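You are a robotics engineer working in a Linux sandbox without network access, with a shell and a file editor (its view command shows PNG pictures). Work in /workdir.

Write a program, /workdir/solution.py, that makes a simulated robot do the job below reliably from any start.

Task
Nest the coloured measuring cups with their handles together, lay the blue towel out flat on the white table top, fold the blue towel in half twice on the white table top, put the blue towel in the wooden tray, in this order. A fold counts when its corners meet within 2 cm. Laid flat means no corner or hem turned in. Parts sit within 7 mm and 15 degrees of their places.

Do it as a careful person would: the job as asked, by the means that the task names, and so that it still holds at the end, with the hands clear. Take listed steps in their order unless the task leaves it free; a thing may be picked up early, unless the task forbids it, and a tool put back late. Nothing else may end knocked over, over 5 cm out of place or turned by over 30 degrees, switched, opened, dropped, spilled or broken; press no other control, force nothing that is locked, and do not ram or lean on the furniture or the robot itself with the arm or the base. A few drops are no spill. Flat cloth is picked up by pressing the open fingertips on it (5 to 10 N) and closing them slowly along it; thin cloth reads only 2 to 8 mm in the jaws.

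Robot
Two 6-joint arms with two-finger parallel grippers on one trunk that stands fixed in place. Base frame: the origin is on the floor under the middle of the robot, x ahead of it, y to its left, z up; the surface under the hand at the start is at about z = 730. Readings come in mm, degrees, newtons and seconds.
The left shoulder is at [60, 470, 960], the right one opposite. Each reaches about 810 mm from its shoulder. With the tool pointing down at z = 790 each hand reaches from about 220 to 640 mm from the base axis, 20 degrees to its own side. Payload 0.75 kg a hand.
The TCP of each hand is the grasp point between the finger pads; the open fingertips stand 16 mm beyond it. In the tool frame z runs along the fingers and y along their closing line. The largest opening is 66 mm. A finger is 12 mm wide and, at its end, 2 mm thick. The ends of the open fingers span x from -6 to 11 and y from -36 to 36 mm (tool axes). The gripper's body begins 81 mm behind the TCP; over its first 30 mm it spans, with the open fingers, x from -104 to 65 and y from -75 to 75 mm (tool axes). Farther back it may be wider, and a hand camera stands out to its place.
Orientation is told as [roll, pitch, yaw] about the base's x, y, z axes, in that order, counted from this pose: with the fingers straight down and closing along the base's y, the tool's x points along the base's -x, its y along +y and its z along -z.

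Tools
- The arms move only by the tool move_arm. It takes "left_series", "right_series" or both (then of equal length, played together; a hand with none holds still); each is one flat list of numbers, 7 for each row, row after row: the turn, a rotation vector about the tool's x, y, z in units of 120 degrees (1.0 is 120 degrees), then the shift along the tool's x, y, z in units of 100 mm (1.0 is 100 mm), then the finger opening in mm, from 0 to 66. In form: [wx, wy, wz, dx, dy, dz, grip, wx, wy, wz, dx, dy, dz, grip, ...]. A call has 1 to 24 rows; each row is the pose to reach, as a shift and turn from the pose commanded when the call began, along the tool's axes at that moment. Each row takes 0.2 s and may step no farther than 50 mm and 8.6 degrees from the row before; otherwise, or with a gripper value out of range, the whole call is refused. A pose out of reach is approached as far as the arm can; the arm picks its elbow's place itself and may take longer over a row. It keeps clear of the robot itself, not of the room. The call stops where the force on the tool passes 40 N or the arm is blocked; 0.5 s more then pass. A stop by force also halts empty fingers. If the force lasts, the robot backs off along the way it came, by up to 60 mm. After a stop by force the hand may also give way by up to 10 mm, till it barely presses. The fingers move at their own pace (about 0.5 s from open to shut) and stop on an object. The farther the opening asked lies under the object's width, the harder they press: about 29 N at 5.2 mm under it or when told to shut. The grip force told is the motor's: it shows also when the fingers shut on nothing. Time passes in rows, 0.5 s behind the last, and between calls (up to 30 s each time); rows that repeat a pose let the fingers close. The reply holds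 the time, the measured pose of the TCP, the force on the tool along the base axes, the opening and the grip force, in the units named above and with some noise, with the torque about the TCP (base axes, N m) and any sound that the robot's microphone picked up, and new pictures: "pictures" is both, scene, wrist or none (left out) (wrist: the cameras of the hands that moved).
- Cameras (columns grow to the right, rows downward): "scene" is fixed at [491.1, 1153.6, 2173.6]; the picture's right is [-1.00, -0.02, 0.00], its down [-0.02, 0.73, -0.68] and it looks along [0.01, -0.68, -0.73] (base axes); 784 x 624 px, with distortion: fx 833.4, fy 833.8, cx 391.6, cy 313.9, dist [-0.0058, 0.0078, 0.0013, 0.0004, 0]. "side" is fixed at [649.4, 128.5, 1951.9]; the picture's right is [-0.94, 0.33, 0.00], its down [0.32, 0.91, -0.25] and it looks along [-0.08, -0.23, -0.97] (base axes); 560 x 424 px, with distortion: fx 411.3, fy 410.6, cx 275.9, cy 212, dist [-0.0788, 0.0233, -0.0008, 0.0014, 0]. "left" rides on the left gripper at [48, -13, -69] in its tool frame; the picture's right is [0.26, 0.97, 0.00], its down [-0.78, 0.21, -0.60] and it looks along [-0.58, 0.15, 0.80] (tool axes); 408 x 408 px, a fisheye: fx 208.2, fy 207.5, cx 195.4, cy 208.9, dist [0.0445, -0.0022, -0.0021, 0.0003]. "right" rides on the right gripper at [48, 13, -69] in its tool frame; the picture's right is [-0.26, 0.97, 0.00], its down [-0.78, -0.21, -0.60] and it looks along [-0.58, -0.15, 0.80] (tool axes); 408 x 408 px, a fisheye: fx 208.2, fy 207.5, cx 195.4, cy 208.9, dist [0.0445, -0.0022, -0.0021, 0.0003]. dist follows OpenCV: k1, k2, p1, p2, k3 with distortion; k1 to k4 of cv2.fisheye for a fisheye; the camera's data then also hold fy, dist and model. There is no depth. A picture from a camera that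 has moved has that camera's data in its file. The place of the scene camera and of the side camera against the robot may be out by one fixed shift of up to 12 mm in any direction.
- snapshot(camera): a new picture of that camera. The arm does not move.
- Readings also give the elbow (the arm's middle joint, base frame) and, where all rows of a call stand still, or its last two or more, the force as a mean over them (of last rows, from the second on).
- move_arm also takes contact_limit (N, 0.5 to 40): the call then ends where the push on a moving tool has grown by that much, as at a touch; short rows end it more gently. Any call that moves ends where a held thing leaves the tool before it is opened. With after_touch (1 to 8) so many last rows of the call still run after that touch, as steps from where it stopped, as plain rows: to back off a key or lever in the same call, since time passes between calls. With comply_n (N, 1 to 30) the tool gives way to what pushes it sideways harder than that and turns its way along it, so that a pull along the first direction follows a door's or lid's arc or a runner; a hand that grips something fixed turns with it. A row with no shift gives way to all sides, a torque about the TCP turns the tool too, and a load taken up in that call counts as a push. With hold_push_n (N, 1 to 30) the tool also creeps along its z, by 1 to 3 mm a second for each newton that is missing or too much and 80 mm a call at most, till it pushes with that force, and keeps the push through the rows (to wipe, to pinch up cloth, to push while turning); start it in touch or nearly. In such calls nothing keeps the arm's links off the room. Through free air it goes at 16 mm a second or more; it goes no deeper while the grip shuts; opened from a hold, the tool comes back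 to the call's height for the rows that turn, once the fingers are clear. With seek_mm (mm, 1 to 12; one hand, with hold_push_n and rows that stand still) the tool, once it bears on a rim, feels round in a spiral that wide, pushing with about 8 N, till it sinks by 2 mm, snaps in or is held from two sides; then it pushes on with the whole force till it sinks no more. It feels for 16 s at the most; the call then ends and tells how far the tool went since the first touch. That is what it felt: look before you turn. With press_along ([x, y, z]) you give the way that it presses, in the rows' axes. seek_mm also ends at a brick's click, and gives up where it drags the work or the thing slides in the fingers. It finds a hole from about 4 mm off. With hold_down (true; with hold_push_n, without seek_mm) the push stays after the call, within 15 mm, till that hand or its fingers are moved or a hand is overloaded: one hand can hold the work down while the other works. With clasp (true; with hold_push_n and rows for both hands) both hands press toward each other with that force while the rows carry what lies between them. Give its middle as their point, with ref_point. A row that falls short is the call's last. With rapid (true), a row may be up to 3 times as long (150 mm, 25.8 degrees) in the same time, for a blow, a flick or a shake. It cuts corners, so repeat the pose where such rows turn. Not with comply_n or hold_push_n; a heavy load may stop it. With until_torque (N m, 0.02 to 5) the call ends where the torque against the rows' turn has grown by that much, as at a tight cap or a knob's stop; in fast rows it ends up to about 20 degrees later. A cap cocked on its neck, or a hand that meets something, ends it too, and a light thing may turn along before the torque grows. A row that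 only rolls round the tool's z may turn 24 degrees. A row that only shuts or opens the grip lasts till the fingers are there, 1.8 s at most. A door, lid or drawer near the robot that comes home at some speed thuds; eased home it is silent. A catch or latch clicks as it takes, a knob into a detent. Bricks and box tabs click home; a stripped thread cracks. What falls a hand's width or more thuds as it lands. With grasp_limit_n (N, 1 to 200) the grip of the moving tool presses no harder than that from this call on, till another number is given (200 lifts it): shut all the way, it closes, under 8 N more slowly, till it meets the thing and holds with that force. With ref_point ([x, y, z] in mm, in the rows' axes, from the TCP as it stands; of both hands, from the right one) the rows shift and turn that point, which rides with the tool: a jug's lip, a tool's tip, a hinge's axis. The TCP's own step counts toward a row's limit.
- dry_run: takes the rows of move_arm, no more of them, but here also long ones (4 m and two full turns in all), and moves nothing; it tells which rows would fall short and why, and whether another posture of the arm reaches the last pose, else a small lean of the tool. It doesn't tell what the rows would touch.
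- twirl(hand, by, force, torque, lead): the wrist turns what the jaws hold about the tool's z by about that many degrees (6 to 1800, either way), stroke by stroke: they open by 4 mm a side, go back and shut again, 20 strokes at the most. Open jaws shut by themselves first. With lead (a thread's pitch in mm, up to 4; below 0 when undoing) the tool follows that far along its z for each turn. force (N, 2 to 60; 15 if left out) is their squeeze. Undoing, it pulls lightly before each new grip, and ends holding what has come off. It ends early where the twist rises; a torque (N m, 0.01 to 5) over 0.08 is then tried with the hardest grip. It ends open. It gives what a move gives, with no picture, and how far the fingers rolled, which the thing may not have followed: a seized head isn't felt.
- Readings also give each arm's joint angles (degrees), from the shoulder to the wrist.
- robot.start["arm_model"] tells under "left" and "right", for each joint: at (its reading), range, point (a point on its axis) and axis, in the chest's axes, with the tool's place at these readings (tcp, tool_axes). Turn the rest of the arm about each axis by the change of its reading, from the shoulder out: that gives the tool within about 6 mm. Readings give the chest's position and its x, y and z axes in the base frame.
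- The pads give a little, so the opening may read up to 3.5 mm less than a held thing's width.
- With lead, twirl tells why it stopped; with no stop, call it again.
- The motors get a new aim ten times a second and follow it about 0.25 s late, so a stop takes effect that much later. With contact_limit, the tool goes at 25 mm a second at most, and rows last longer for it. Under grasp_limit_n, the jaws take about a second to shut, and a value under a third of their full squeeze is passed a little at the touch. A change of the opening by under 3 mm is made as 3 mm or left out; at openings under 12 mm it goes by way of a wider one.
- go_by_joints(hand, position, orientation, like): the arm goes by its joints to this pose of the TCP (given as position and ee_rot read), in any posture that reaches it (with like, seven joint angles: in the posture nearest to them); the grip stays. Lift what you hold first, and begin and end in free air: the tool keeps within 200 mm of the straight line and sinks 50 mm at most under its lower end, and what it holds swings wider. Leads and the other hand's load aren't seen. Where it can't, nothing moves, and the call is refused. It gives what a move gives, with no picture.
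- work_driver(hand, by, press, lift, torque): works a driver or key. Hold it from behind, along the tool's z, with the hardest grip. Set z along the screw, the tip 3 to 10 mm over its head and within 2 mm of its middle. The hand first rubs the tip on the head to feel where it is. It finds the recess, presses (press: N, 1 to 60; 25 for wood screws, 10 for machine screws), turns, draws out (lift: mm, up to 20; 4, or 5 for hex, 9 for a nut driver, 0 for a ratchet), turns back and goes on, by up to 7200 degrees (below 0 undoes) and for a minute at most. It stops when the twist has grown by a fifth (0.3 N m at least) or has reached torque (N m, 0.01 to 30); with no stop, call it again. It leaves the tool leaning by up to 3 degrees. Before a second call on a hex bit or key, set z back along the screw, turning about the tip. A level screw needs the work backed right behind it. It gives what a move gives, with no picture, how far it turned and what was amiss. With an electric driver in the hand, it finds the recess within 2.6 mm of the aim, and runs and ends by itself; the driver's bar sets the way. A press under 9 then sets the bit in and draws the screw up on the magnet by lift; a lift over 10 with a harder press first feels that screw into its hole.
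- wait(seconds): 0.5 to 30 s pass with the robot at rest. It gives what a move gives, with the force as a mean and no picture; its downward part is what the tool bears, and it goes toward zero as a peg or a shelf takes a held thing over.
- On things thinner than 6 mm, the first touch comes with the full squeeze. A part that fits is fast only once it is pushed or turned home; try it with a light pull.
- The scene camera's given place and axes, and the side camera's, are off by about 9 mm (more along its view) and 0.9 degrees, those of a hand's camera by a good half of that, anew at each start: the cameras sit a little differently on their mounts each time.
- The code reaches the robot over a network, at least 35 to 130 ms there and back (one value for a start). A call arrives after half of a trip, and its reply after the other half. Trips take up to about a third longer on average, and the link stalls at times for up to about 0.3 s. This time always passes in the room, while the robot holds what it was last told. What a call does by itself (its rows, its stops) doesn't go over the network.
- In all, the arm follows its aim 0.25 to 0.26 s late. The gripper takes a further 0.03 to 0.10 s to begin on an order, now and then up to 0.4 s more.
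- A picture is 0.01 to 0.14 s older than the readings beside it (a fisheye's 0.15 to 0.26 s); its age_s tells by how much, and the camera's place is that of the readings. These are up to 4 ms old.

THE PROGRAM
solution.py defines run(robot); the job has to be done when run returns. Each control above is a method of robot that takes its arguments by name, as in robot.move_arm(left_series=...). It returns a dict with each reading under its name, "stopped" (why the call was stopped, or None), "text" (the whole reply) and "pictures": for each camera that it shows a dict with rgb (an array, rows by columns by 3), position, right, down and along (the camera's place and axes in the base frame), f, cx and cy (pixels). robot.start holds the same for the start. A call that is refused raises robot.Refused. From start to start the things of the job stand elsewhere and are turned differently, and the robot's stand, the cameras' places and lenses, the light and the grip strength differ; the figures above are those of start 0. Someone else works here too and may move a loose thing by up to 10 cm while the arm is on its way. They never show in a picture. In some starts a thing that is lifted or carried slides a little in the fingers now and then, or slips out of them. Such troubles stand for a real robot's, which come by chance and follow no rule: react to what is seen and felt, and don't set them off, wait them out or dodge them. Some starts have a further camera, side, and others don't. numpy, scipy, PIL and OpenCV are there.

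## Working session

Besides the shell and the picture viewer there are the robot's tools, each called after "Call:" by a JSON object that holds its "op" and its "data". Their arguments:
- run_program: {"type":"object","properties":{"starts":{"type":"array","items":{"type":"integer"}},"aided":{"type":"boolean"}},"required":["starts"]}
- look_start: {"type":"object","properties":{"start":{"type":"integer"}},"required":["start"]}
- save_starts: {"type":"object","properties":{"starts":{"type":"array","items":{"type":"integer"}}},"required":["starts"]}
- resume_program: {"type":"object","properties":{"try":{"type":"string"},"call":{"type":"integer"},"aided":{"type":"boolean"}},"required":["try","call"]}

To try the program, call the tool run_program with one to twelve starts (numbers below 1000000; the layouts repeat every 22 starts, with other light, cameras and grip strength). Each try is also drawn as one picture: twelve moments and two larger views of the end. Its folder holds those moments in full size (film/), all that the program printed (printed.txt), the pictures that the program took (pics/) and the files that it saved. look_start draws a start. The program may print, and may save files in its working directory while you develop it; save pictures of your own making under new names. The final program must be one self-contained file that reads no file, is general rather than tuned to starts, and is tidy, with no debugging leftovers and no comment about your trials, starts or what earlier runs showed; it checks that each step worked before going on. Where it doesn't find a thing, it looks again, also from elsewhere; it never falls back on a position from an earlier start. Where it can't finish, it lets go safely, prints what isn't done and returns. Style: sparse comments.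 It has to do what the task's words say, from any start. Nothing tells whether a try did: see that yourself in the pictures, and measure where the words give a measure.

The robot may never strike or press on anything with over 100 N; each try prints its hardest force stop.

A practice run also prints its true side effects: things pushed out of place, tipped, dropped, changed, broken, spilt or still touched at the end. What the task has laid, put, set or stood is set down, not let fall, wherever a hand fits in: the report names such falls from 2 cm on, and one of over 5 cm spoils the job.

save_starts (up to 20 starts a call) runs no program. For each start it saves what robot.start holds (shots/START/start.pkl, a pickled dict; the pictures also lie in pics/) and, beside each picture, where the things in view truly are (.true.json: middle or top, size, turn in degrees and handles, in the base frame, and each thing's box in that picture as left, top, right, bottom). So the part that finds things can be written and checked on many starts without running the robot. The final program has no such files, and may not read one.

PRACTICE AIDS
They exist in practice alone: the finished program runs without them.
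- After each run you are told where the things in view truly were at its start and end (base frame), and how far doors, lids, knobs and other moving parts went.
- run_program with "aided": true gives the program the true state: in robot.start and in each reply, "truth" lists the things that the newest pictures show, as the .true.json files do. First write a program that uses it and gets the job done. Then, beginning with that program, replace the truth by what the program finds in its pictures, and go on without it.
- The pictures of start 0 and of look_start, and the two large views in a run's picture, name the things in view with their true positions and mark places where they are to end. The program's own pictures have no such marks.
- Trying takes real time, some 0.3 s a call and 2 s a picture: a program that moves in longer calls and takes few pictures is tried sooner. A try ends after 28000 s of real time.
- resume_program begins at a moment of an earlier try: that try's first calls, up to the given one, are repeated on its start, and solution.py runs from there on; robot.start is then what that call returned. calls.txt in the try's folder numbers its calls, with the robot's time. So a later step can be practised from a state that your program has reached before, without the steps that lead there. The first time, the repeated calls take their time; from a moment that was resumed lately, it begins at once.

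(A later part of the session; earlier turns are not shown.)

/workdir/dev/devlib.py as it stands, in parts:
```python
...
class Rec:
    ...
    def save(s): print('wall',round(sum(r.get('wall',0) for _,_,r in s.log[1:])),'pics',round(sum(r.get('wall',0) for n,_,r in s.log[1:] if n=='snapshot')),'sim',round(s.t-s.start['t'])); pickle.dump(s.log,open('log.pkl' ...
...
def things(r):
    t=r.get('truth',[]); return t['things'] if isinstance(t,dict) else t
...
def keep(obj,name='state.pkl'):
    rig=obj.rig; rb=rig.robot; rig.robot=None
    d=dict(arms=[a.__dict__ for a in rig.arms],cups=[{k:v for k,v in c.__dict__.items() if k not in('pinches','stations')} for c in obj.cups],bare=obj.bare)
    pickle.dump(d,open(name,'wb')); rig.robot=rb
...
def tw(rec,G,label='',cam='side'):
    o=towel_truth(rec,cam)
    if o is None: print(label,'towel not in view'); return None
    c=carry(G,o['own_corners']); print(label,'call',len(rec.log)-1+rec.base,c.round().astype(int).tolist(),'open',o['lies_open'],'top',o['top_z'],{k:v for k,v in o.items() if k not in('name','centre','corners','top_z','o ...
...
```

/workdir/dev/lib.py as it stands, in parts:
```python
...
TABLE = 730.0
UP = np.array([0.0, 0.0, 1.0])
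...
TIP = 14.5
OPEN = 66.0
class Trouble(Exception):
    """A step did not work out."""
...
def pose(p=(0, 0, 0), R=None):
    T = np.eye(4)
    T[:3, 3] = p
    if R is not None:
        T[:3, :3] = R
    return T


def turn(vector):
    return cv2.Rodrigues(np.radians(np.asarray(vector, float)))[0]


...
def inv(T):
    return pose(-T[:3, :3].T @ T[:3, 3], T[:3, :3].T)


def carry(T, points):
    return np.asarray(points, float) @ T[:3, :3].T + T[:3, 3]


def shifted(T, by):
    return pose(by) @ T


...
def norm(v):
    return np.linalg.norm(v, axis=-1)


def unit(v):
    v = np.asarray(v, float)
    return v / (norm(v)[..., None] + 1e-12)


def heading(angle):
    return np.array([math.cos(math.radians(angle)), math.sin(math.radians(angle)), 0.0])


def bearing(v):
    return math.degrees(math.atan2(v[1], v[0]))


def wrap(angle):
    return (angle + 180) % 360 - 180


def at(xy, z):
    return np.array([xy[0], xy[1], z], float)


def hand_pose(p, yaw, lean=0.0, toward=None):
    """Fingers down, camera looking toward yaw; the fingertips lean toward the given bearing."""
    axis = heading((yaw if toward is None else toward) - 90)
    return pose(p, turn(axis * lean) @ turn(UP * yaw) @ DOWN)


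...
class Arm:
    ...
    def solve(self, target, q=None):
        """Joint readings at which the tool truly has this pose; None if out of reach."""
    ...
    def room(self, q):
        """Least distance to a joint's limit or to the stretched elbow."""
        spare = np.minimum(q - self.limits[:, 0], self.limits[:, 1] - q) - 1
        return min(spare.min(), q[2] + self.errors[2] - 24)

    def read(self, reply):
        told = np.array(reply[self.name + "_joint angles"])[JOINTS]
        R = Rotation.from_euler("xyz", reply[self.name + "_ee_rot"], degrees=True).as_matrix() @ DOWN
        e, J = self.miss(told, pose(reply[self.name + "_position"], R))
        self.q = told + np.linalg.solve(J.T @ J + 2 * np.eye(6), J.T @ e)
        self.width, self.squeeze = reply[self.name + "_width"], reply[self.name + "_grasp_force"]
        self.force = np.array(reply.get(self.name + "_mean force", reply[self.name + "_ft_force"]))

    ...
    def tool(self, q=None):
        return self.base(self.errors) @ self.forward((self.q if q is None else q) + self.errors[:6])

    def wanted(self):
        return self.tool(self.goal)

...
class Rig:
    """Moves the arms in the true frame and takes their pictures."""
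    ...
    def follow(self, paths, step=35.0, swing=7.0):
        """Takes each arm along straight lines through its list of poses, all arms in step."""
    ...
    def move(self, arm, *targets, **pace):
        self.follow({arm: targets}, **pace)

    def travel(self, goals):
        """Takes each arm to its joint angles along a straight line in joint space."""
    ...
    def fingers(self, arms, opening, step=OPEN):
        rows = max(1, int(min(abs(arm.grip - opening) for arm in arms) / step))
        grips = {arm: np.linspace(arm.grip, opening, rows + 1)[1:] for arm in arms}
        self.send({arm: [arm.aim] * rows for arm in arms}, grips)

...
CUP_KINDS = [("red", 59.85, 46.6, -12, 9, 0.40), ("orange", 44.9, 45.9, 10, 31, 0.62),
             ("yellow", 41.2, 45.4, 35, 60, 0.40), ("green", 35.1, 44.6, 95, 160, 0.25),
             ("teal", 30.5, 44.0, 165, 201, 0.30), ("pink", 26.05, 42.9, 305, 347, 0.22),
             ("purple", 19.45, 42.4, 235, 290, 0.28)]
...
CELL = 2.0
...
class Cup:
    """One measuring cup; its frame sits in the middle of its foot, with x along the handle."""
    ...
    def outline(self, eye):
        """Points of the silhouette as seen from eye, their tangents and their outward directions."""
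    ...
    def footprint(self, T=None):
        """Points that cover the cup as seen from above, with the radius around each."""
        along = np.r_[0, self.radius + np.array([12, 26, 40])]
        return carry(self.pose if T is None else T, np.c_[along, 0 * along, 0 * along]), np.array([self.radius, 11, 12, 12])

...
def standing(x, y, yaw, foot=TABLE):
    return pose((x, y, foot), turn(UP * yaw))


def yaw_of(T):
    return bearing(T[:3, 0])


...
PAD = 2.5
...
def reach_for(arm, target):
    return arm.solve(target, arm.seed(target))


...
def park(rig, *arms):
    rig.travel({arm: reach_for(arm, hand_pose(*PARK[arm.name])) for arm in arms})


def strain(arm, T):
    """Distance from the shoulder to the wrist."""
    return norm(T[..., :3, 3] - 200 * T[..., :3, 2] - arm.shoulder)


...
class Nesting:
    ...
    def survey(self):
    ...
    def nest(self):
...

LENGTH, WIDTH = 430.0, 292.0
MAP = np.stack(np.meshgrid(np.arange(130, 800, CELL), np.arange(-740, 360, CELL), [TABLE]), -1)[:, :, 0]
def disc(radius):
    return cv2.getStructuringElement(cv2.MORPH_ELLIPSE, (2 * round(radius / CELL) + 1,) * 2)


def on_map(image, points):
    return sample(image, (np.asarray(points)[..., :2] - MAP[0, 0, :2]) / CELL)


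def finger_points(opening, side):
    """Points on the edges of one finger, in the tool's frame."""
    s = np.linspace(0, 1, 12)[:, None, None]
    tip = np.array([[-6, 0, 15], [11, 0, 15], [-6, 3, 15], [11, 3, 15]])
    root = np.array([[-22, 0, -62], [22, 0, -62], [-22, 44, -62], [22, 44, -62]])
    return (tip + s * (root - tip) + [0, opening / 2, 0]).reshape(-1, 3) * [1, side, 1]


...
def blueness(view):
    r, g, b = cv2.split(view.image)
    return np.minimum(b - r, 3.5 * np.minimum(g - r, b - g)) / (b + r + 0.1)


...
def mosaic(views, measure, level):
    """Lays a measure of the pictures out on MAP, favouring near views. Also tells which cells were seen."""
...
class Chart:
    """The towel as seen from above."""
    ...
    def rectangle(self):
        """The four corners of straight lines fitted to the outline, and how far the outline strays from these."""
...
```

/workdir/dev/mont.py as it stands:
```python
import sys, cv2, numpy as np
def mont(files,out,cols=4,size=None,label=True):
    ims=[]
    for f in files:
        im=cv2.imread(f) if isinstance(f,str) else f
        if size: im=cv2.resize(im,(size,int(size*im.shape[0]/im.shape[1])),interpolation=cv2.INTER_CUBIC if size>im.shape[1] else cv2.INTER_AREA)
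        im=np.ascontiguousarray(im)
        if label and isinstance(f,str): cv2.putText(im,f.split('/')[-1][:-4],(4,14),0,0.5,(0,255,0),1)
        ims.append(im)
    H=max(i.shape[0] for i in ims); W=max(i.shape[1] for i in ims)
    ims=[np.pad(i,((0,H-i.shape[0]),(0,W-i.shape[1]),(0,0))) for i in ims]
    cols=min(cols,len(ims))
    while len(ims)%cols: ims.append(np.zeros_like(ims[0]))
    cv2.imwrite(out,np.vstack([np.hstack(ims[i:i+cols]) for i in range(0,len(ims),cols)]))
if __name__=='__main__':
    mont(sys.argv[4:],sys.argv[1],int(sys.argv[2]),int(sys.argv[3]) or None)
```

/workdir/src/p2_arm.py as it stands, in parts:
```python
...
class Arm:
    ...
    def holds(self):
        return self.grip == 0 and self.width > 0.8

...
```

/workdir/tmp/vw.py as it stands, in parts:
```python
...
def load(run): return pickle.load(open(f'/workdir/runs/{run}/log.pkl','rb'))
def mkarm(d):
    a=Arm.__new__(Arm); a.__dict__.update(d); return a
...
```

```bash
cd /workdir; cat >> src/p5_cloth.py <<'E'

    def measures(self, across, along):
        """Tells whether the towel is a clean rectangle of about this size, along being its extent from left to right."""
        if not self.whole:
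            return False
        box, stray = self.rectangle()
        box = np.roll(box, -(box[:, 1] - box[:, 0]).argmax(), 0)
        sides = norm(np.roll(box, -1, 0) - box)
        print('   box', sides, round(stray, 1), [round(self.hem(box[k - 1], box[k]), 2) for k in range(4)] if stray < 99 else '')  # DEBUG
        self.box = box
        return stray < 9 and np.abs(sides - [along, across] * 2).max() < 11


def find_tray(views):
    """The tray's pose, with x along it, or None."""
    wood, seen = mosaic(views, woodness, TABLE + TRAY[2])
    wood = np.float32(np.where(seen, wood, 0.5))
    x, y = np.meshgrid(*[np.arange(-200, 201, CELL)] * 2)
    best = 0.7, None
    for yaw in range(-90, 90, 3):
        along, across = heading(yaw), heading(yaw + 90)
        outside = np.maximum(np.abs(x * along[0] + y * along[1]) - TRAY[0] / 2, np.abs(x * across[0] + y * across[1]) - TRAY[1] / 2)
        inner, rim, ring = outside < -20, (outside >= -20) & (outside < 0), (outside >= 0) & (outside < 16)
        scores = cv2.filter2D(wood, -1, np.float32(0.2 * inner / inner.sum() + 0.8 * rim / rim.sum() - ring / ring.sum()))
        cell = np.unravel_index(scores.argmax(), scores.shape)
        if scores[cell] > best[0]:
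            best = scores[cell], standing(*MAP[cell][:2], yaw, TABLE + TRAY_FLOOR)
    print('   tray', round(float(best[0]), 2), None if best[1] is None else (best[1][:2, 3], round(yaw_of(best[1]))))  # DEBUG
    return best[1]


def near_edge(views):
    """The x from which on the table is there."""
    top, _ = mosaic(views, lambda view: np.float32((view.saturation < 0.2) | (blueness(view) > 0.07)), TABLE)
    rows = np.abs(MAP[:, 0, 1] + 100) < 200
    gaps = MAP[0, (top[rows].mean(0) < 0.7) & (MAP[0, :, 0] < 330), 0]
    return gaps.max(initial=MAP[0, 0, 0])
E
sed -i 's/^LENGTH, WIDTH = 430.0, 292.0/LENGTH, WIDTH = 430.0, 292.0\nTRAY = 290.0, 230.0, 30.0\nTRAY_FLOOR = 6.0/' src/p5_cloth.py
cat > src/p6_hands.py <<'E'


# ---------------------------------------------------------------- handling cloth

PINCH = 50.0
PRESS = 7.0
HAND = np.vstack([finger_points(PINCH, -1), finger_points(PINCH, 1),
                  [[x, y, -58] for x in (35, 68) for y in (-32, 0, 32)],
                  [[x, y, -81] for x in np.linspace(-104, 65, 6) for y in np.linspace(-75, 75, 5)]])


def fingertips(point, yaw, lean=0.0, toward=None):
    """The tool's pose that has the ends of its fingers at point."""
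    return hand_pose(point + UP * 6 * abs(math.sin(math.radians(lean))), yaw, lean, toward) @ pose((-PAD, 0, -TIP))


def tip_of(T):
    return carry(T, (PAD, 0, TIP))


def tilted(T, angle, toward):
    """Turns the tool about its fingertips so that they point more toward the given bearing."""
    return pose(tip_of(T), turn(angle * heading(toward - 90))) @ pose(-tip_of(T)) @ T


def outstretched(arm, T):
    """Leans the tool away from the shoulder as far as the reach demands."""
    toward = bearing(tip_of(T) - arm.shoulder)
    for angle in range(0, 112, 2):
        if strain(arm, tilted(T, angle, toward)) < 563:
            break
    return tilted(T, angle, toward)


def scooping(pin, inward, yaw, opening):
    """One fingertip on the folded towel at pin, the other on the table outside its corner."""
    opening = max(opening, 6)
    roll = min(24, math.degrees(math.asin(min(1, 6 / opening))))
    between = -math.cos(math.radians(roll)) * heading(inward) + math.sin(math.radians(roll)) * UP
    return tilted(fingertips(pin + between * opening / 2, yaw), roll, inward)


def stroke(rig, paths, openings, push):
    """Presses the fingertips down while they slide through the poses and the openings."""
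    aims, grips = {}, {}
    for arm, path in paths.items():
        goals = [arm.goal]
        for T in path:
            goals.append(arm.solve(T, goals[-1]))
            if goals[-1] is None:
                raise Trouble(f"the {arm.name} hand cannot reach {T[:3, 3].round()}")
        arm.way = np.zeros(6)
        aims[arm] = arm.aims(goals[:1], push / 2) + arm.aims(goals[:1] * 2 + goals[1:], push)
        grips[arm] = np.r_[[arm.grip] * 3, openings]
    rig.send(aims, grips, landed=True)


def steps(start, end):
    """Openings from start to end, in steps that the gripper makes properly."""
    return np.linspace(start, end, int(abs(end - start) / 4.9) + 1)[1:]


def rub(rig, slides, opening, push=PRESS):
    """Opens or shuts the fingers along the cloth while each hand slides by the given amount."""
    openings = steps(next(iter(slides)).grip, opening)
    shares = np.arange(1, len(openings) + 1) / len(openings)
    stroke(rig, {arm: [shifted(arm.wanted(), by * s) for s in shares] for arm, by in slides.items()}, openings, push)


def alight(rig, poses, opening):
    """Comes down from above until the fingertips just touch."""
    for arm in poses:
        arm.grip = opening
    bring(rig, {arm: shifted(T, UP * 80) for arm, T in poses.items()})
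    rig.follow({arm: [shifted(T, UP * h) for h in (45, 28, 16, 11, 7, 4, 2)] for arm, T in poses.items()})


def bring(rig, poses):
    goals = {arm: reach_for(arm, T) for arm, T in poses.items()}
    if any(q is None for q in goals.values()):
        raise Trouble("a place is out of reach")
    rig.travel(goals)


def rise(rig, arms, height=70.0):
    rig.follow({arm: [shifted(arm.wanted(), UP * h) for h in (8, 25, height)] for arm in arms})


def sweep(rig, stations, step=20.0):
    """Takes the hands through a list of stations, each a pose per arm, and checks that they still hold."""
    rig.follow({arm: [station[arm] for station in stations] for arm in stations[0]}, step=step)
    if not all(arm.holds() for arm in stations[0]):
        raise Trouble("the towel slipped")
E
cat > src/p7_towel.py <<'E'


# ---------------------------------------------------------------- spreading, folding and stowing the towel

class Fold:
    """A fold made by pinching both ends of its crease, lifting, and laying the doubled towel down again."""

    def __init__(self, opening, push, turning, laying):
        self.opening, self.push, self.turning, self.laying = opening, push, turning, laying


# Stations: distance from the place of the crease, height, roll of the hands.
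FOLDS = [Fold(50, 7.0, (190, 230, 10), [(275, 225, 15), (255, 202, 15), (215, 190, 15), (185, 173, 15),
                                        (140, 140, 20), (70, 70, 25), (20, 10, 28)]),
         Fold(66, 3.5, (150, 155, 10), [(205, 150, 15), (185, 126, 15), (145, 113, 15), (115, 96, 18),
                                        (70, 62, 25), (20, 12, 28)])]
CREASE = np.array([335.0, -76.0, TABLE])
SIZES = [(WIDTH - 3, LENGTH), (LENGTH / 2 - 3, WIDTH), (WIDTH / 2, LENGTH / 2 - 3)]


class Towel:
    def __init__(self, rig, cups):
        self.rig, self.cups = rig, cups
        self.sides = {rig.left: 1, rig.right: -1}
        self.tray = self.heights = self.near = None
        self.middle = -90.0
        self.laid = []

    # What is where

    def look_at_tray(self):
        """Finds the tray and notes how high things stand on the table. Returns the pictures."""
        rig, arm, views = self.rig, self.rig.right, []
        arm.grip = OPEN
        place = at((450, -470), 0) if self.tray is None else self.tray[:3, 3]
        for aside in ((0, -5), (90, 50), (-90, 50), (0, 150)):
            bring(rig, {arm: outstretched(arm, fingertips(at(place[:2] + aside, TABLE + 270), 90))})
            views += rig.look(arm)
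            self.tray = find_tray(views)
            if self.tray is not None and norm((self.tray[:3, 3] - place)[:2]) < 45 + 100 * (len(views) > 1):
                break
        if self.tray is None:
            raise Trouble("the tray is not to be seen")
        outside = (np.abs(carry(inv(self.tray), MAP)[..., :2]) - np.array(TRAY[:2]) / 2).max(-1)
        self.heights = np.float32(np.where(outside > 0, 0, np.where(outside > -12, TRAY[2], TRAY_FLOOR)))
        for cup in self.cups:
            for point, radius in zip(*cup.footprint()):
                self.heights[norm((MAP - point)[..., :2]) < radius] = cup.foot + cup.height - TABLE
        lane = self.heights[:, np.abs(MAP[0, :, 0] - 520) < 30].any(1)
        ys = MAP[:, 0, 1]
        self.middle = (ys[lane & (ys < -90)].max(initial=-400) + ys[lane & (ys > -90)].min(initial=220)) / 2
        return views

    def scan(self):
        rig, views = self.rig, []
        for x, aside in ((335, 150), (490, 170)):
            for arm in rig.arms:
                arm.grip = OPEN
            bring(rig, {arm: outstretched(arm, fingertips(np.array([x, self.middle + 15 + side * aside, TABLE + 235]), -10 * side))
                        for arm, side in self.sides.items()})
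            views += rig.look(*rig.arms)
        self.near = near_edge(views) if self.near is None else self.near
        return Chart(views)

    def touches(self, T):
        points = carry(T, HAND)
        heights = on_map(cv2.dilate(self.heights, disc(7)), points[None])[0]
        return ((heights > TRAY_FLOOR) & (points[:, 2] < TABLE + heights + 8)).any()

    def pinch_pose(self, arm, point, yaw, slack=20, flips=(0,)):
        """The easiest pose for a pinch at point whose ridge runs about along yaw, or None."""
        options = []
        point = at(point, TABLE + min(TRAY_FLOOR, on_map(self.heights, point[None, None])[0, 0]))
        for twist in range(-slack, slack + 1, 10):
            for flip in flips:
                for lean in (0, 10, -10, 20, -20, 28, -28, 35, -35):
                    T = fingertips(point, yaw + twist + flip, lean)
                    if strain(arm, T) < 578 and (T[:3, 3] - 200 * T[:3, 2])[0] > 185:
                        options.append((abs(lean) + abs(twist) + 0.1 * flip + 0.6 * max(0, strain(arm, T) - 550), T))
        for _, T in sorted(options, key=lambda option: option[0]):
            qs = [reach_for(arm, shifted(T, UP * h)) for h in (0, 80)]
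            if all(q is not None and arm.room(q) > 2 and q[4] > 12 for q in qs) and not self.touches(T):
                return T
        return None

    @staticmethod
    def bite(chart, corner):
        """The point nearest to the corner at which both fingertips are on the cloth."""
        inward = heading(corner.inward)
        across = np.cross(UP, inward) * (PINCH / 2 + 3)
        for inset in range(26 if corner.blunt > 8 else 34, 60, 3):
            point = corner.tip + inward * inset
            if on_map(chart.mask, np.array([[point - across, point + across]])).all():
                break
        return point

    def pinch(self, poses, slides=None):
        alight(self.rig, poses, PINCH)
        rub(self.rig, slides or {arm: 0 * UP for arm in poses}, 0)
        rise(self.rig, poses)
        print('   pinched', [(arm.name, tip_of(poses[arm]).round(), arm.width) for arm in poses])  # DEBUG
        if not all(arm.holds() for arm in poses):
            raise Trouble("a pinch missed the towel")

    def let_go(self):
        """Lays down whatever the hands still hold and lifts them clear."""
        rig = self.rig
        empty = [arm for arm in rig.arms if not arm.holds() and arm.wanted()[2, 3] < TABLE + 110]
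        if empty:
            rig.fingers(empty, PINCH)
            rig.follow({arm: [outstretched(arm, shifted(arm.wanted(), UP * h)) for h in (20, 100)] for arm in empty})
        holding = [arm for arm in rig.arms if arm.holds()]
        if not holding:
            return
        if len(holding) == 1:
            park(rig, rig.left if holding[0] is rig.right else rig.right)
        paths = {}
        for arm in holding:
            tip = tip_of(arm.wanted())
            spot = at(tip[:2].clip((320, self.middle - 180), (560, self.middle + 180)), TABLE)
            heights = max(70, (tip[2] - TABLE) / 2), 70, 18
            paths[arm] = [outstretched(arm, fingertips(spot + UP * h, bearing(arm.wanted()[:3, 1]) - 90)) for h in heights]
        rig.follow(paths, step=25)
        rig.fingers(holding, PINCH)
        rig.follow({arm: [path[1], outstretched(arm, shifted(path[1], UP * 60))] for arm, path in paths.items()})

    # Spreading

    def trail(self, chart):
        """Hangs the towel from the right hand and draws it out, so that its lowest corner trails behind."""
        rig, arm = self.rig, self.rig.right
        spots = [(self.bite(chart, corner), corner.inward) for corner in sorted(chart.corners, key=lambda c: -c.tip[1])]
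        inside = MAP[cv2.erode(chart.mask, disc(20)) > 0][::60]
        spots += [(point, 45) for point in inside[norm(inside - arm.shoulder).argsort()]]
        grasp = next((T for T in (self.pinch_pose(arm, *spot, slack=60) for spot in spots) if T is not None), None)
        if grasp is None:
            return self.fetch(spots)
        park(rig, rig.left)
        self.pinch({arm: grasp})
        bring(rig, {arm: outstretched(arm, fingertips(np.array([380, -120, TABLE + 300]), 20, 20, 50))})
        stations = [((360, 90, 535), 60, 80), ((358, 70, 490), 65, 74), ((355, -20, 415), 75, 62),
                    ((350, -210, 265), 90, 42), ((340, -400, 110), 90, 25)]
        stations = [{arm: fingertips(np.array(point) + UP * TABLE, yaw, lean)} for point, yaw, lean in stations]
        sweep(rig, stations[:1], 30)
        rig.note(rig.robot.wait(seconds=1.0))
        sweep(rig, stations[1:])
        return None

    def fetch(self, spots):
        """Draws a towel that the right hand cannot reach to the middle."""
        arm = self.rig.left
        grasp = next((T for T in (self.pinch_pose(arm, *spot, slack=90) for spot in spots) if T is not None), None)
        if grasp is None:
            raise Trouble("the towel is out of reach")
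        self.pinch({arm: grasp})
        sweep(self.rig, [{arm: outstretched(arm, fingertips(np.array([380, -60, TABLE + h]), -45))} for h in (250, 120)])

    def double_over(self, chart):
        """Lays the towel out doubled along a diagonal, which bares all four corners."""
        rig, left, right = self.rig, self.rig.left, self.rig.right
        self.trail(chart)
        if not right.holds():
            return self.let_go()
        left.grip = OPEN
        bring(rig, {left: outstretched(left, fingertips(np.array([370, 50, TABLE + 220]), 0))})
        chart = Chart(rig.look(left))
        self.last = chart  # DEBUG
        corner = max(chart.corners, key=lambda c: c.tip[1], default=None)
        if corner is None:
            raise Trouble("the towel's lowest corner is not to be seen")
        point = self.bite(chart, corner)
        span = norm(point - tip_of(right.tool())) + 20
        grasp = self.pinch_pose(left, point, corner.inward, slack=40)
        print('   trailed', corner.tip, round(corner.angle), round(corner.blunt), round(corner.inward), 'span', round(span))  # DEBUG
        if span < 405 or grasp is None:
            return self.let_go()
        self.pinch({left: grasp})
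        width = min(span - 10, 440)

        def pair(x, height):
            return {arm: outstretched(arm, fingertips(np.array([x, self.middle + side * width / 2, TABLE + height]), -90 * side, 10))
                    for arm, side in self.sides.items()}

        start = self.near + 10 if self.near > 245 else 255
        sweep(rig, [pair(330, 240), pair(start, 290)], 25)
        sweep(rig, [pair(start + x, height) for x, height in ((7, 235), (35, 215), (145, 118), (255, 22))])
        rig.fingers(rig.arms, PINCH)
        rig.follow({arm: [pair(start + 260, height)[arm] for height in (45, 120)] for arm in rig.arms})
        return None

    def hems(self, chart):
        """Pairs of corners joined by a long hem that lies on top, the left one first, with the side the cloth is on."""
        found = []
        for a in chart.corners:
            for b in chart.corners:
                if 335 < norm(b.tip - a.tip) < 455 and abs((b.tip - a.tip)[1]) > 200:
                    score, beyond = chart.hem(a.tip, b.tip), b.tip[1] < a.tip[1]
                    print('   hem', a.tip[:2], b.tip[:2], round(score, 2), a.square, b.square)  # DEBUG
                    if score > 0.5:
                        found.append((score, (a, b) if beyond else (b, a), beyond))
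        return found

    def site(self):
        """The middle of the place for the flat towel, and the bearing of its short sides."""
        free = cv2.distanceTransform(np.uint8(self.heights == 0), cv2.DIST_L2, 5) * CELL
        s, t = np.meshgrid(np.linspace(-WIDTH / 2, WIDTH / 2 + 60, 12), [-LENGTH / 2, LENGTH / 2])
        best = -math.inf, None
        for angle in (-12, -8, -4, 0):
            d, n = heading(angle), heading(angle + 90)
            for x in range(410, 461, 10):
                for y in range(-120, -29, 5):
                    middle = np.array([x, y, TABLE])
                    sides = middle + s[..., None] * d + t[..., None] * n
                    reach = max(strain(arm, fingertips(middle - side * 126 * d, angle, 35)) for arm, side in self.sides.items())
                    margins = np.array([on_map(free, sides).min(), sides[..., 0].min() - self.near + 15, 590 - reach])
                    best = max(best, (-np.exp(-margins / 10).sum(), (middle, angle)), key=lambda option: option[0])
        return best[1]

    def lay(self, chart, corners, away):
        """Lifts the towel by two corners and draws it down onto the table, toward the robot or away from it."""
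        rig = self.rig
        hem = corners[1].tip - corners[0].tip
        poses, slides = {}, {}
        for (arm, side), corner in zip(self.sides.items(), corners):
            poses[arm] = self.pinch_pose(arm, self.bite(chart, corner), corner.inward, 30 if away else 10, (0, 180) if away else (0,))
            if poses[arm] is None:
                return False
            askew = abs(wrap(corner.inward - bearing(side * hem)))
            slides[arm] = heading(corner.inward) * min(22, askew / 2)
        self.pinch(poses, slides)
        middle, angle = self.site()
        d, n = heading(angle), heading(angle + 90)
        slack = min(max(LENGTH - norm(hem), 0), 50 if all(corner.square for corner in corners) else 10)
        width = norm(tip_of(rig.left.wanted()) - tip_of(rig.right.wanted())) + slack
        yaws = {arm: bearing(T[:3, 1]) - 90 + wrap(angle - 90 - bearing(hem)) for arm, T in poses.items()}
        print('   lay', 'away' if away else 'final', middle, angle, round(width), yaws.values())  # DEBUG

        def pair(s, height):
            return {arm: outstretched(arm, fingertips(middle + s * d + side * width / 2 * n + UP * height, yaws[arm]))
                    for arm, side in self.sides.items()}

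        self.laid.append(away)
        if away:
            sweep(rig, [pair(-60, 280), pair(-205, 335)], 30)
            sweep(rig, [pair(*station) for station in ((-205, 262), (-185, 245), (-120, 235), (0, 135), (110, 20))])
            rig.fingers(rig.arms, PINCH)
            rig.follow({arm: [pair(115, height)[arm] for height in (45, 120)] for arm in rig.arms})
        else:
            sweep(rig, [pair(-30, 200), pair(120, 305), pair(229, 310)], 30)
            sweep(rig, [pair(*station) for station in ((223, 255), (203, 242), (133, 235), (13, 135), (-92, 30), (-105, 3))])
            rub(rig, {arm: -25 * heading(yaws[arm]) for arm in rig.arms}, 55, 5)
            rise(rig, rig.arms)
        return True

    def spread(self, chart):
        """Takes one step toward a flat towel. Corners that hung free in one lay are clean for the next."""
        if len(self.laid) < 5:
            options = []
            for score, corners, beyond in self.hems(chart):
                clean = beyond and all(corner.square for corner in corners)
                if clean and self.laid[-1:] != [False]:
                    options.append((score + 1, corners, False))
                else:
                    options.append((score + 0.2 * (not beyond), corners, not clean))
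            for _, corners, away in sorted(options, key=lambda option: -option[0]):
                if self.lay(chart, corners, away):
                    return
        self.laid = []
        self.double_over(chart)

    # Folding

    def fold(self, box, fold):
        """Halves the towel; box holds its corners anticlockwise from the near left one."""
        rig = self.rig
        near, far = (box[0] + box[1]) / 2, (box[2] + box[3]) / 2
        middle, across, width = (near + far) / 2, bearing(near - far), norm(near - far) - 38
        leans = {}

        def bar(centre, height, across, roll, leans):
            return {arm: tilted(fingertips(centre + side * width / 2 * heading(across) + UP * height,
                                           across + 90 + 90 * side, side * leans[arm]), roll, across - 90)
                    for arm, side in self.sides.items()}

        for arm in rig.arms:
            leans[arm] = next((lean for lean in range(20, 36) if strain(arm, bar(middle, 0, across, 0, {
                rig.left: lean, rig.right: lean})[arm]) < 556), 36)
        print('   fold', middle, round(across), round(width), leans.values())  # DEBUG
        alight(rig, bar(middle, 0, across, 0, leans), fold.opening)
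        still = {arm: 0 * UP for arm in rig.arms}
        rub(rig, still, 0, fold.push)
        print('   shut', [(arm.width, arm.squeeze) for arm in rig.arms])  # DEBUG
        if not all(arm.holds() and arm.width < 8 for arm in rig.arms):
            rub(rig, still, fold.opening, fold.push)
            raise Trouble("the crease did not come up between the fingers")
        d, easy = heading(-8), {rig.left: 10, rig.right: 5}
        s, height, roll = fold.turning
        stations = [bar(middle, h, across, 0, leans) for h in (10, 40, height - 12)]
        stations.append(bar(CREASE + s * d, height, 125, roll, {rig.left: 25, rig.right: 15}))
        stations += [bar(CREASE + s * d, height, 82, roll, easy) for s, height, roll in fold.laying]
        stations = [{arm: outstretched(arm, T) for arm, T in station.items()} for station in stations]
        sweep(rig, stations[:5])
        sweep(rig, stations[5:], 15)
        rig.fingers(rig.arms, 24)
        rig.follow({arm: [shifted(T, -17 * d + UP * 15), outstretched(arm, shifted(T, -28 * d + UP * 70))]
                    for arm, T in stations[-1].items()}, step=15)

    # Stowing

    def stow(self, box):
        """Takes the folded towel by the corner where its four tips meet and lays it into the tray."""
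        rig, arm = self.rig, self.rig.right
        corner = box[2]
        inward = bearing(unit(box[1] - corner) + unit(box[3] - corner))
        park(rig, rig.left)
        self.look_at_tray()
        pin, yaw = corner + 40 * heading(inward), inward - 90
        alight(rig, {arm: scooping(pin, inward, yaw, 60)}, 60)
        openings = steps(60, 0)
        stroke(rig, {arm: [shifted(scooping(pin, inward, yaw, opening), UP * 2) for opening in openings]}, openings, 5)
        print('   scooped', arm.width, arm.squeeze)  # DEBUG

        def way(*stations):
            return [{arm: outstretched(arm, tilted(fingertips(point, yaw), roll, yaw + 90))} for point, yaw, roll in stations]

        d = heading(inward)
        sweep(rig, way((pin + UP * 12, yaw, 18), (pin + 15 * d + UP * 65, yaw, 8)))
        rig.look(arm)  # DEBUG
        along = yaw_of(self.tray) + (34 if self.tray[0, 3] > 420 else 214)
        n, centre, turned = heading(along), self.tray[:3, 3], along + 11 - 90
        sweep(rig, way((pin + 60 * d + UP * 170, yaw, 0), (pin + 70 * d + UP * 265, yaw, 0),
                       (centre + 145 * n + UP * 275, turned, 0)), 25)
        sweep(rig, way(*[(centre + s * n + UP * height, turned, roll) for s, height, roll in (
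            (145, 240, 0), (130, 221, 5), (95, 207, 10), (45, 172, 15), (-25, 98, 18), (-85, 22, 22))]), 15)
        pin = centre - 91 * n
        rig.move(arm, *[shifted(scooping(pin, along + 11, turned, 0), UP * h) for h in (8, 4, 2)])
        openings = steps(6, 48)
        stroke(rig, {arm: [shifted(scooping(pin, along + 11, turned, opening), UP * 2) for opening in openings]}, openings, 2)
        rise(rig, [arm])

    def stowed(self):
        """Tells whether the towel lies folded within the tray, and returns what is seen of it."""
        chart = Chart(self.look_at_tray(), TABLE + TRAY_FLOOR + 3)
        self.last = chart  # DEBUG
        if not chart.whole:
            return False, chart
        inside = np.abs(carry(inv(self.tray), chart.outline)[:, :2]).max(0) < np.array(TRAY[:2]) / 2 - 5
        size = np.sort(cv2.minAreaRect(np.float32(chart.outline[:, :2]))[1])
        print('   stowed', inside, size, round(chart.area))  # DEBUG
        return inside.all() and np.abs(size - SIZES[2]).max() < 25, chart

    def finish(self):
        folds = None
        self.look_at_tray()
        for _ in range(24):
            try:
                chart = self.scan()
                self.last = chart  # DEBUG
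                if not chart.found:
                    folds, chart = None, self.stowed()[1]
                if not chart.found:
                    raise Trouble("the towel is not to be seen")
                stages = [0] if folds is None else range(folds, min(folds + 2, 3))
                folds = next((stage for stage in stages if chart.measures(*SIZES[stage])), None)
                print('state', folds, round(chart.area / LENGTH / WIDTH, 2), self.rig.robot.t, len(self.rig.robot.log) - 1 + self.rig.robot.base, truth_of(self.rig.robot))  # DEBUG
                if folds is None:
                    self.spread(chart)
                elif folds < 2:
                    self.fold(chart.box, FOLDS[folds])
                else:
                    self.stow(chart.box)
                    if self.stowed()[0]:
                        return
            except Trouble as trouble:
                print(trouble)
                self.let_go()
        raise Trouble("the towel is not folded in the tray")
E
cat >> dev/devlib.py <<'E'
def truth_of(rec):
    for n,k,r in rec.log[::-1]:
        for o in things(r):
            if 'towel' in o['name']:
                c=np.array(o['own_corners']); d=lambda i,j:round(norm(c[i]-c[j]))
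                return f"open {o['lies_open']} top {o['top_z']} sides {d(0,1),d(1,2),d(2,3),d(3,0)} diag {d(0,2),d(1,3)} {c.astype(int).tolist()}"
        if n=='snapshot': break
    return ''
E
cat > build.py <<'E'
import sys,glob
parts=sorted(glob.glob('/workdir/src/p*.py'))
dev=len(sys.argv)>1
if dev: parts=[p for p in parts if 'p9' not in p or '+' in sys.argv]
src=''.join(open(p).read() for p in parts)
if dev: src+=open('/workdir/dev/devlib.py').read()+open(sys.argv[1]).read()
else: src=''.join(l for l in src.splitlines(True) if '# DEBUG' not in l)
open('/workdir/solution.py','w').write(src.rstrip()+'\n')
open('/workdir/dev/lib.py','w').write(''.join(open(p).read() for p in sorted(glob.glob('/workdir/src/p*.py'))))
E
cat > tmp/dry2.py <<'E'
exec(open('/workdir/tmp/vw.py').read())
log=load('025_start0'); base=[r for n,k,r in log if 'left_width' in r][-1]
class FR(Rig):
    def __init__(s):
        s.arms=[mkarm(a) for a in copy.deepcopy(log[-1][2]['arms'])]; s.left,s.right=s.arms; s.stopped=None; s.robot=s; s.t=0; s.worst=[]
    def wait(s,seconds): s.t+=seconds
    def note(s,r): pass
    def look(s,*a): s.t+=1; return []
    def send(s,aims,grips=None,landed=False):
        for arm,qs in aims.items():
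            Q=np.array([arm.aim]+list(qs)); st=np.abs(np.diff(Q,axis=0)).max()
            for q in qs:
                T=arm.tool(q); w=T[:3,3]-200*T[:3,2]
                if (w[0]<180 and w[2]<1050 and abs(w[1])<380) or q[4]<12 or st>14 or arm.room(q)<1 or (s.tw.heights is not None and s.tw.touches(T)) or (arm is s.right and w[1]<s.tw.tray[1,3]-150): print('     !',s.label,arm.name,'tip',tip_of(T).round(),'wrist',w.round(),'q',q.round(),'step',round(st),'touch',s.tw.touches(T)); break
            arm.aim=qs[-1]; arm.q=arm.goal.copy()
            if grips and arm in grips: arm.grip=grips[arm][-1]
            arm.width=max(arm.grip,3)
        s.t+=0.7+0.2*len(qs)
class C:
    def __init__(s,p,inw,sq=True): s.tip=s.apex=at(p,TABLE); s.inward=inw; s.square=sq; s.blunt=2; s.angle=90
class FC:
    mask=np.ones(MAP.shape[:2],np.uint8); corners=[]
def rect(m,ang,across,along):
    d,n=heading(ang),heading(ang+90); return np.array([m-across/2*d+along/2*n,m-across/2*d-along/2*n,m+across/2*d-along/2*n,m+across/2*d+along/2*n])
for near,edge,tray in [(255,300,(555,-499,-3)),(205,350,(493,-441,8)),(205,350,(370,-454,5)),(255,250,(458,-545,1)),(205,300,(369,-524,-6)),(205,350,(431,-449,11))]:
    rig=FR(); cups=[Cup(*k) for k in CUP_KINDS]
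    for i,c in enumerate(cups): c.foot=TABLE+4*i; c.pose=standing(525+(edge-250)*0.45,edge-72,60,c.foot)
    tw_=Towel(rig,cups); rig.tw=tw_; tw_.near=near; tw_.tray=standing(*tray,736); find_tray=lambda v:standing(*tray,736); rig.label='tray'
    tw_.look_at_tray(); m,ang=tw_.site(); print('==',near,edge,tray,'mid',tw_.middle,'site',m,ang)
    ch=FC(); Chart=lambda v,*a:ch
    def do(label,f):
        rig.label='scan'; tw_.scan(); rig.label=label; t=rig.t
        try: r=f(); print('  ',label,r,round(rig.t-t))
        except Trouble as e: print('  ',label,'TROUBLE',e)
    ch.corners=[C((400,60),-100)]; do('double',lambda:tw_.double_over(ch)); y=tw_.middle
    do('away1',lambda:tw_.lay(ch,(C((520,y+255),-118,False),C((285,y-96),11)),True))
    do('away2',lambda:tw_.lay(ch,(C((285,y+96),-11),C((520,y-255),118,False)),True))
    b=rect(m,ang,292,430)
    do('away3',lambda:tw_.lay(ch,(C(b[3],ang-135),C(b[2],ang+135)),True))
    do('final',lambda:tw_.lay(ch,(C(b[0],ang-45),C(b[1],ang+45)),False))
    do('fold1',lambda:tw_.fold(b,FOLDS[0]))
    do('fold2',lambda:tw_.fold(rect(CREASE+107*heading(-8),-8,212,292),FOLDS[1]))
    do('stow',lambda:tw_.stow(rect(CREASE+73*heading(-8),-8,146,212)))
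E
cat > dev/full.py <<'E'

def run(robot):
    rec=Rec(robot)
    try:
        rig=Rig(rec); rec.rig=rig; N=Nesting(rig); N.survey(); keep(N,'survey.pkl')
        N.nest(); park(rig,*rig.arms); keep(N); print('NESTED',len(rec.log)-1,rec.t)
        Towel(rig,N.cups).finish(); park(rig,*rig.arms); print('DONE',truth_of(rec))
    except Trouble as e: print('FAILED',e)
    finally: rec.save()
E
python3 build.py dev/full.py; python3 tmp/dry2.py 2>&1 | grep -v -E "pinched|shut|scooped|trailed" | cut -c1-200
```

```text
== 255 300 (555, -499, -3) mid -106.0 site [460. -95. 730.] -8
Traceback (most recent call last):
  File "/workdir/tmp/dry2.py", line 35, in <module>
    ch.corners=[C((400,60),-100)]; do('double',lambda:tw_.double_over(ch)); y=tw_.middle
                                   ~~^^^^^^^^^^^^^^^^^^^^^^^^^^^^^^^^^^^^^
  File "/workdir/tmp/dry2.py", line 33, in do
    try: r=f(); print('  ',label,r,round(rig.t-t))
           ~^^
  File "/workdir/tmp/dry2.py", line 35, in <lambda>
    ch.corners=[C((400,60),-100)]; do('double',lambda:tw_.double_over(ch)); y=tw_.middle
                                                      ~~~~~~~~~~~~~~~^^^^
  File "<string>", line 1472, in double_over
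  File "<string>", line 1450, in trail
  File "<string>", line 1410, in pinch
  File "<string>", line 1285, in rub
TypeError: stroke() missing 1 required positional argument: 'push'
```

```bash
cd /workdir; cp dev/devlib.py dev/oldlib.py; python3 - <<'E'
import ast
src=open('/workdir/dev/devlib.py').read(); t=ast.parse(src); L=src.splitlines(True)
keep={'Rec','towel_truth','things','true_cups','keep','restore','gauge','tw','resume','report','shots','truth_of','spread4','meets'}
out='\n'
for n in t.body:
    if isinstance(n,(ast.FunctionDef,ast.ClassDef)) and n.name not in keep: continue
    out+=''.join(L[n.lineno-1:n.end_lineno])
open('/workdir/dev/devlib.py','w').write(out)
E
python3 build.py dev/full.py; python3 tmp/dry2.py 2>&1 | grep -v -E "pinched|shut|scooped|trailed" | cut -c1-200
```

```text
== 255 300 (555, -499, -3) mid -106.0 site [460. -95. 730.] -8
   double None 53
   lay away [460. -95. 730.] -8 356 dict_values([-92.19707159665548, 36.80292840334454])
   away1 True 22
   lay away [460. -95. 730.] -8 356 dict_values([-52.802928403344524, -283.8029284033445])
   away2 True 23
   away3 False 0
   lay final [460. -95. 730.] -8 351 dict_values([-52.99999999999999, 37.000000000000014])
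     ! final left tip [402.  86. 855.] wrist [ 391.   96. 1069.] q [48. 34. 77.  2. 62. -2.] step 26 touch False
     ! final left tip [ 706.   48. 1067.] wrist [ 533.  160. 1006.] q [ 32.  53.  53.   3. -35. -17.] step 8 touch False
   final True 26
   fold [460. -95. 730.] 172 254 dict_values([34, 33])
   fold1 None 26
   fold [441.  -90.9 730. ] 172 174 dict_values([36, 20])
   fold2 None 24
     ! stow right tip [ 476. -550.  747.] wrist [ 411. -609.  943.] q [-23.  31. 113.  48.  31. -14.] step 9 touch True
     ! stow right tip [ 481. -550.  748.] wrist [ 414. -609.  943.] q [-23.  32. 113.  49.  31. -15.] step 13 touch True
     ! stow right tip [ 465. -562.  764.] wrist [ 441. -580.  976.] q [-18.  29. 109.  14.  37.  20.] step 4 touch True
   stow None 35
== 205 350 (493, -441, 8) mid -49.0 site [410. -50. 730.] 0
   double None 53
   lay away [410. -50. 730.] 0 356 dict_values([-84.19707159665548, 44.80292840334454])
   away1 True 23
   lay away [410. -50. 730.] 0 356 dict_values([-44.802928403344524, -275.8029284033445])
   away2 True 23
   lay away [410. -50. 730.] 0 351 dict_values([-135.0, -225.0])
   away3 True 23
   lay final [410. -50. 730.] 0 351 dict_values([-44.99999999999999, 45.0])
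   final True 24
   fold [410. -50. 730.] 180 254 dict_values([20, 32])
   fold1 None 26
   fold [441.  -90.9 730. ] 172 174 dict_values([36, 20])
   fold2 None 24
     ! stow right tip [ 425. -506.  747.] wrist [ 373. -576.  943.] q [-20.  26. 124.  53.  30. -29.] step 9 touch True
     ! stow right tip [ 430. -506.  746.] wrist [ 375. -576.  941.] q [-20.  27. 124.  54.  30. -30.] step 14 touch True
     ! stow right tip [ 416. -521.  760.] wrist [ 397. -543.  972.] q [-14.  23. 121.  16.  32.  11.] step 4 touch True
   stow None 34
== 205 350 (370, -454, 5) mid -54.0 site [410. -60. 730.] 0
   double None 53
   lay away [410. -60. 730.] 0 356 dict_values([-84.19707159665548, 44.80292840334454])
   away1 True 23
   lay away [410. -60. 730.] 0 356 dict_values([-44.802928403344524, -275.8029284033445])
   away2 True 23
   lay away [410. -60. 730.] 0 351 dict_values([-135.0, -225.0])
   away3 True 23
   lay final [410. -60. 730.] 0 351 dict_values([-44.99999999999999, 45.0])
   final True 24
   fold [410. -60. 730.] 180 254 dict_values([20, 29])
   fold1 None 26
   fold [441.  -90.9 730. ] 172 174 dict_values([36, 20])
   fold2 None 24
     ! stow right tip [ 449. -392.  750.] wrist [ 499. -324.  947.] q [  17.   41.   91.  -10.   67. -117.] step 4 touch True
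     ! stow right tip [ 449. -392.  749.] wrist [ 498. -326.  947.] q [  17.   41.   92.  -10.   66. -117.] step 6 touch True
     ! stow right tip [ 462. -377.  765.] wrist [ 471. -357.  978.] q [  14.   32.  102.   -1.   50. -125.] step 3 touch True
   stow None 36
== 255 250 (458, -545, 1) mid -140.0 site [ 460. -115.  730.] -12
   double None 53
   lay away [ 460. -115.  730.] -12 356 dict_values([93.80292840334454, 32.80292840334454])
     ! away1 left tip [597.  36. 775.] wrist [494. 121. 942.] q [ 38.  57.  59.   3.  24. 135.] step 6 touch True
     ! away1 left tip [611.  33. 761.] wrist [500. 124. 921.] q [ 37.  60.  57.   3.  20. 134.] step 0 touch True
     ! away1 left tip [620.  30. 816.] wrist [504. 123. 971.] q [ 37.  56.  55.   3.  23. 134.] step 4 touch True
   away1 True 22
   lay away [ 460. -115.  730.] -12 356 dict_values([-56.802928403344524, -287.8029284033445])
   away2 True 23
   away3 False 0
   lay final [ 460. -115.  730.] -12 351 dict_values([-57.0, 33.000000000000014])
   final TROUBLE the left hand cannot reach [ 708.   16. 1037.]
   fold [ 460. -115.  730.] 168 254 dict_values([36, 26])
   fold1 None 26
   fold [441.  -90.9 730. ] 172 174 dict_values([36, 20])
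   fold2 None 24
     ! stow right tip [ 382. -601.  747.] wrist [ 322. -664.  943.] q [-38.  26. 125.  50.  33. -36.] step 8 touch True
     ! stow right tip [ 387. -603.  746.] wrist [ 324. -665.  941.] q [-38.  27. 125.  51.  33. -37.] step 12 touch True
     ! stow right tip [ 371. -616.  759.] wrist [ 350. -634.  972.] q [-31.  22. 124.  17.  32.  -0.] step 4 touch True
   stow None 35
== 205 300 (369, -524, -6) mid -115.0 site [ 440. -100.  730.] -12
   double None 53
   lay away [ 440. -100.  730.] -12 356 dict_values([-96.19707159665548, 32.80292840334454])
   away1 True 22
   lay away [ 440. -100.  730.] -12 356 dict_values([-56.802928403344524, -287.8029284033445])
   away2 True 23
   away3 False 0
   lay final [ 440. -100.  730.] -12 351 dict_values([-57.0, 33.000000000000014])
     ! final left tip [395.  85. 854.] wrist [ 385.   94. 1068.] q [48. 33. 78.  2. 62. -5.] step 29 touch False
     ! final left tip [ 695.   25. 1064.] wrist [ 525.  143. 1005.] q [ 34.  54.  52.   3. -34. -19.] step 8 touch False
   final True 26
   fold [ 440. -100.  730.] 168 254 dict_values([24, 23])
   fold1 None 26
   fold [441.  -90.9 730. ] 172 174 dict_values([36, 20])
   fold2 None 24
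     ! stow right tip [ 458. -478.  750.] wrist [ 521. -421.  947.] q [   5.   41.   91.  -10.   67. -118.] step 4 touch True
     ! stow right tip [ 459. -479.  749.] wrist [ 519. -422.  947.] q [   5.   41.   92.  -10.   66. -118.] step 6 touch True
     ! stow right tip [ 474. -467.  765.] wrist [ 486. -449.  978.] q [   1.   32.  101.   -2.   50. -126.] step 3 touch True
   stow None 36
== 205 350 (431, -449, 11) mid -45.0 site [410. -55. 730.] 0
   double None 53
   lay away [410. -55. 730.] 0 356 dict_values([-84.19707159665548, 44.80292840334454])
   away1 True 23
   lay away [410. -55. 730.] 0 356 dict_values([-44.802928403344524, -275.8029284033445])
   away2 True 23
   lay away [410. -55. 730.] 0 351 dict_values([-135.0, -225.0])
   away3 True 23
   lay final [410. -55. 730.] 0 351 dict_values([-44.99999999999999, 45.0])
   final True 24
   fold [410. -55. 730.] 180 254 dict_values([20, 31])
   fold1 None 26
   fold [441.  -90.9 730. ] 172 174 dict_values([36, 20])
   fold2 None 24
     ! stow right tip [ 366. -517.  747.] wrist [ 318. -590.  943.] q [-26.  22. 134.  57.  30. -43.] step 10 touch True
     ! stow right tip [ 371. -518.  744.] wrist [ 320. -590.  940.] q [-26.  23. 134.  58.  29. -44.] step 13 touch True
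     ! stow right tip [ 357. -533.  757.] wrist [ 340. -556.  969.] q [-19.  18. 133.  19.  27.  -0.] step 5 touch True
   stow None 34
```

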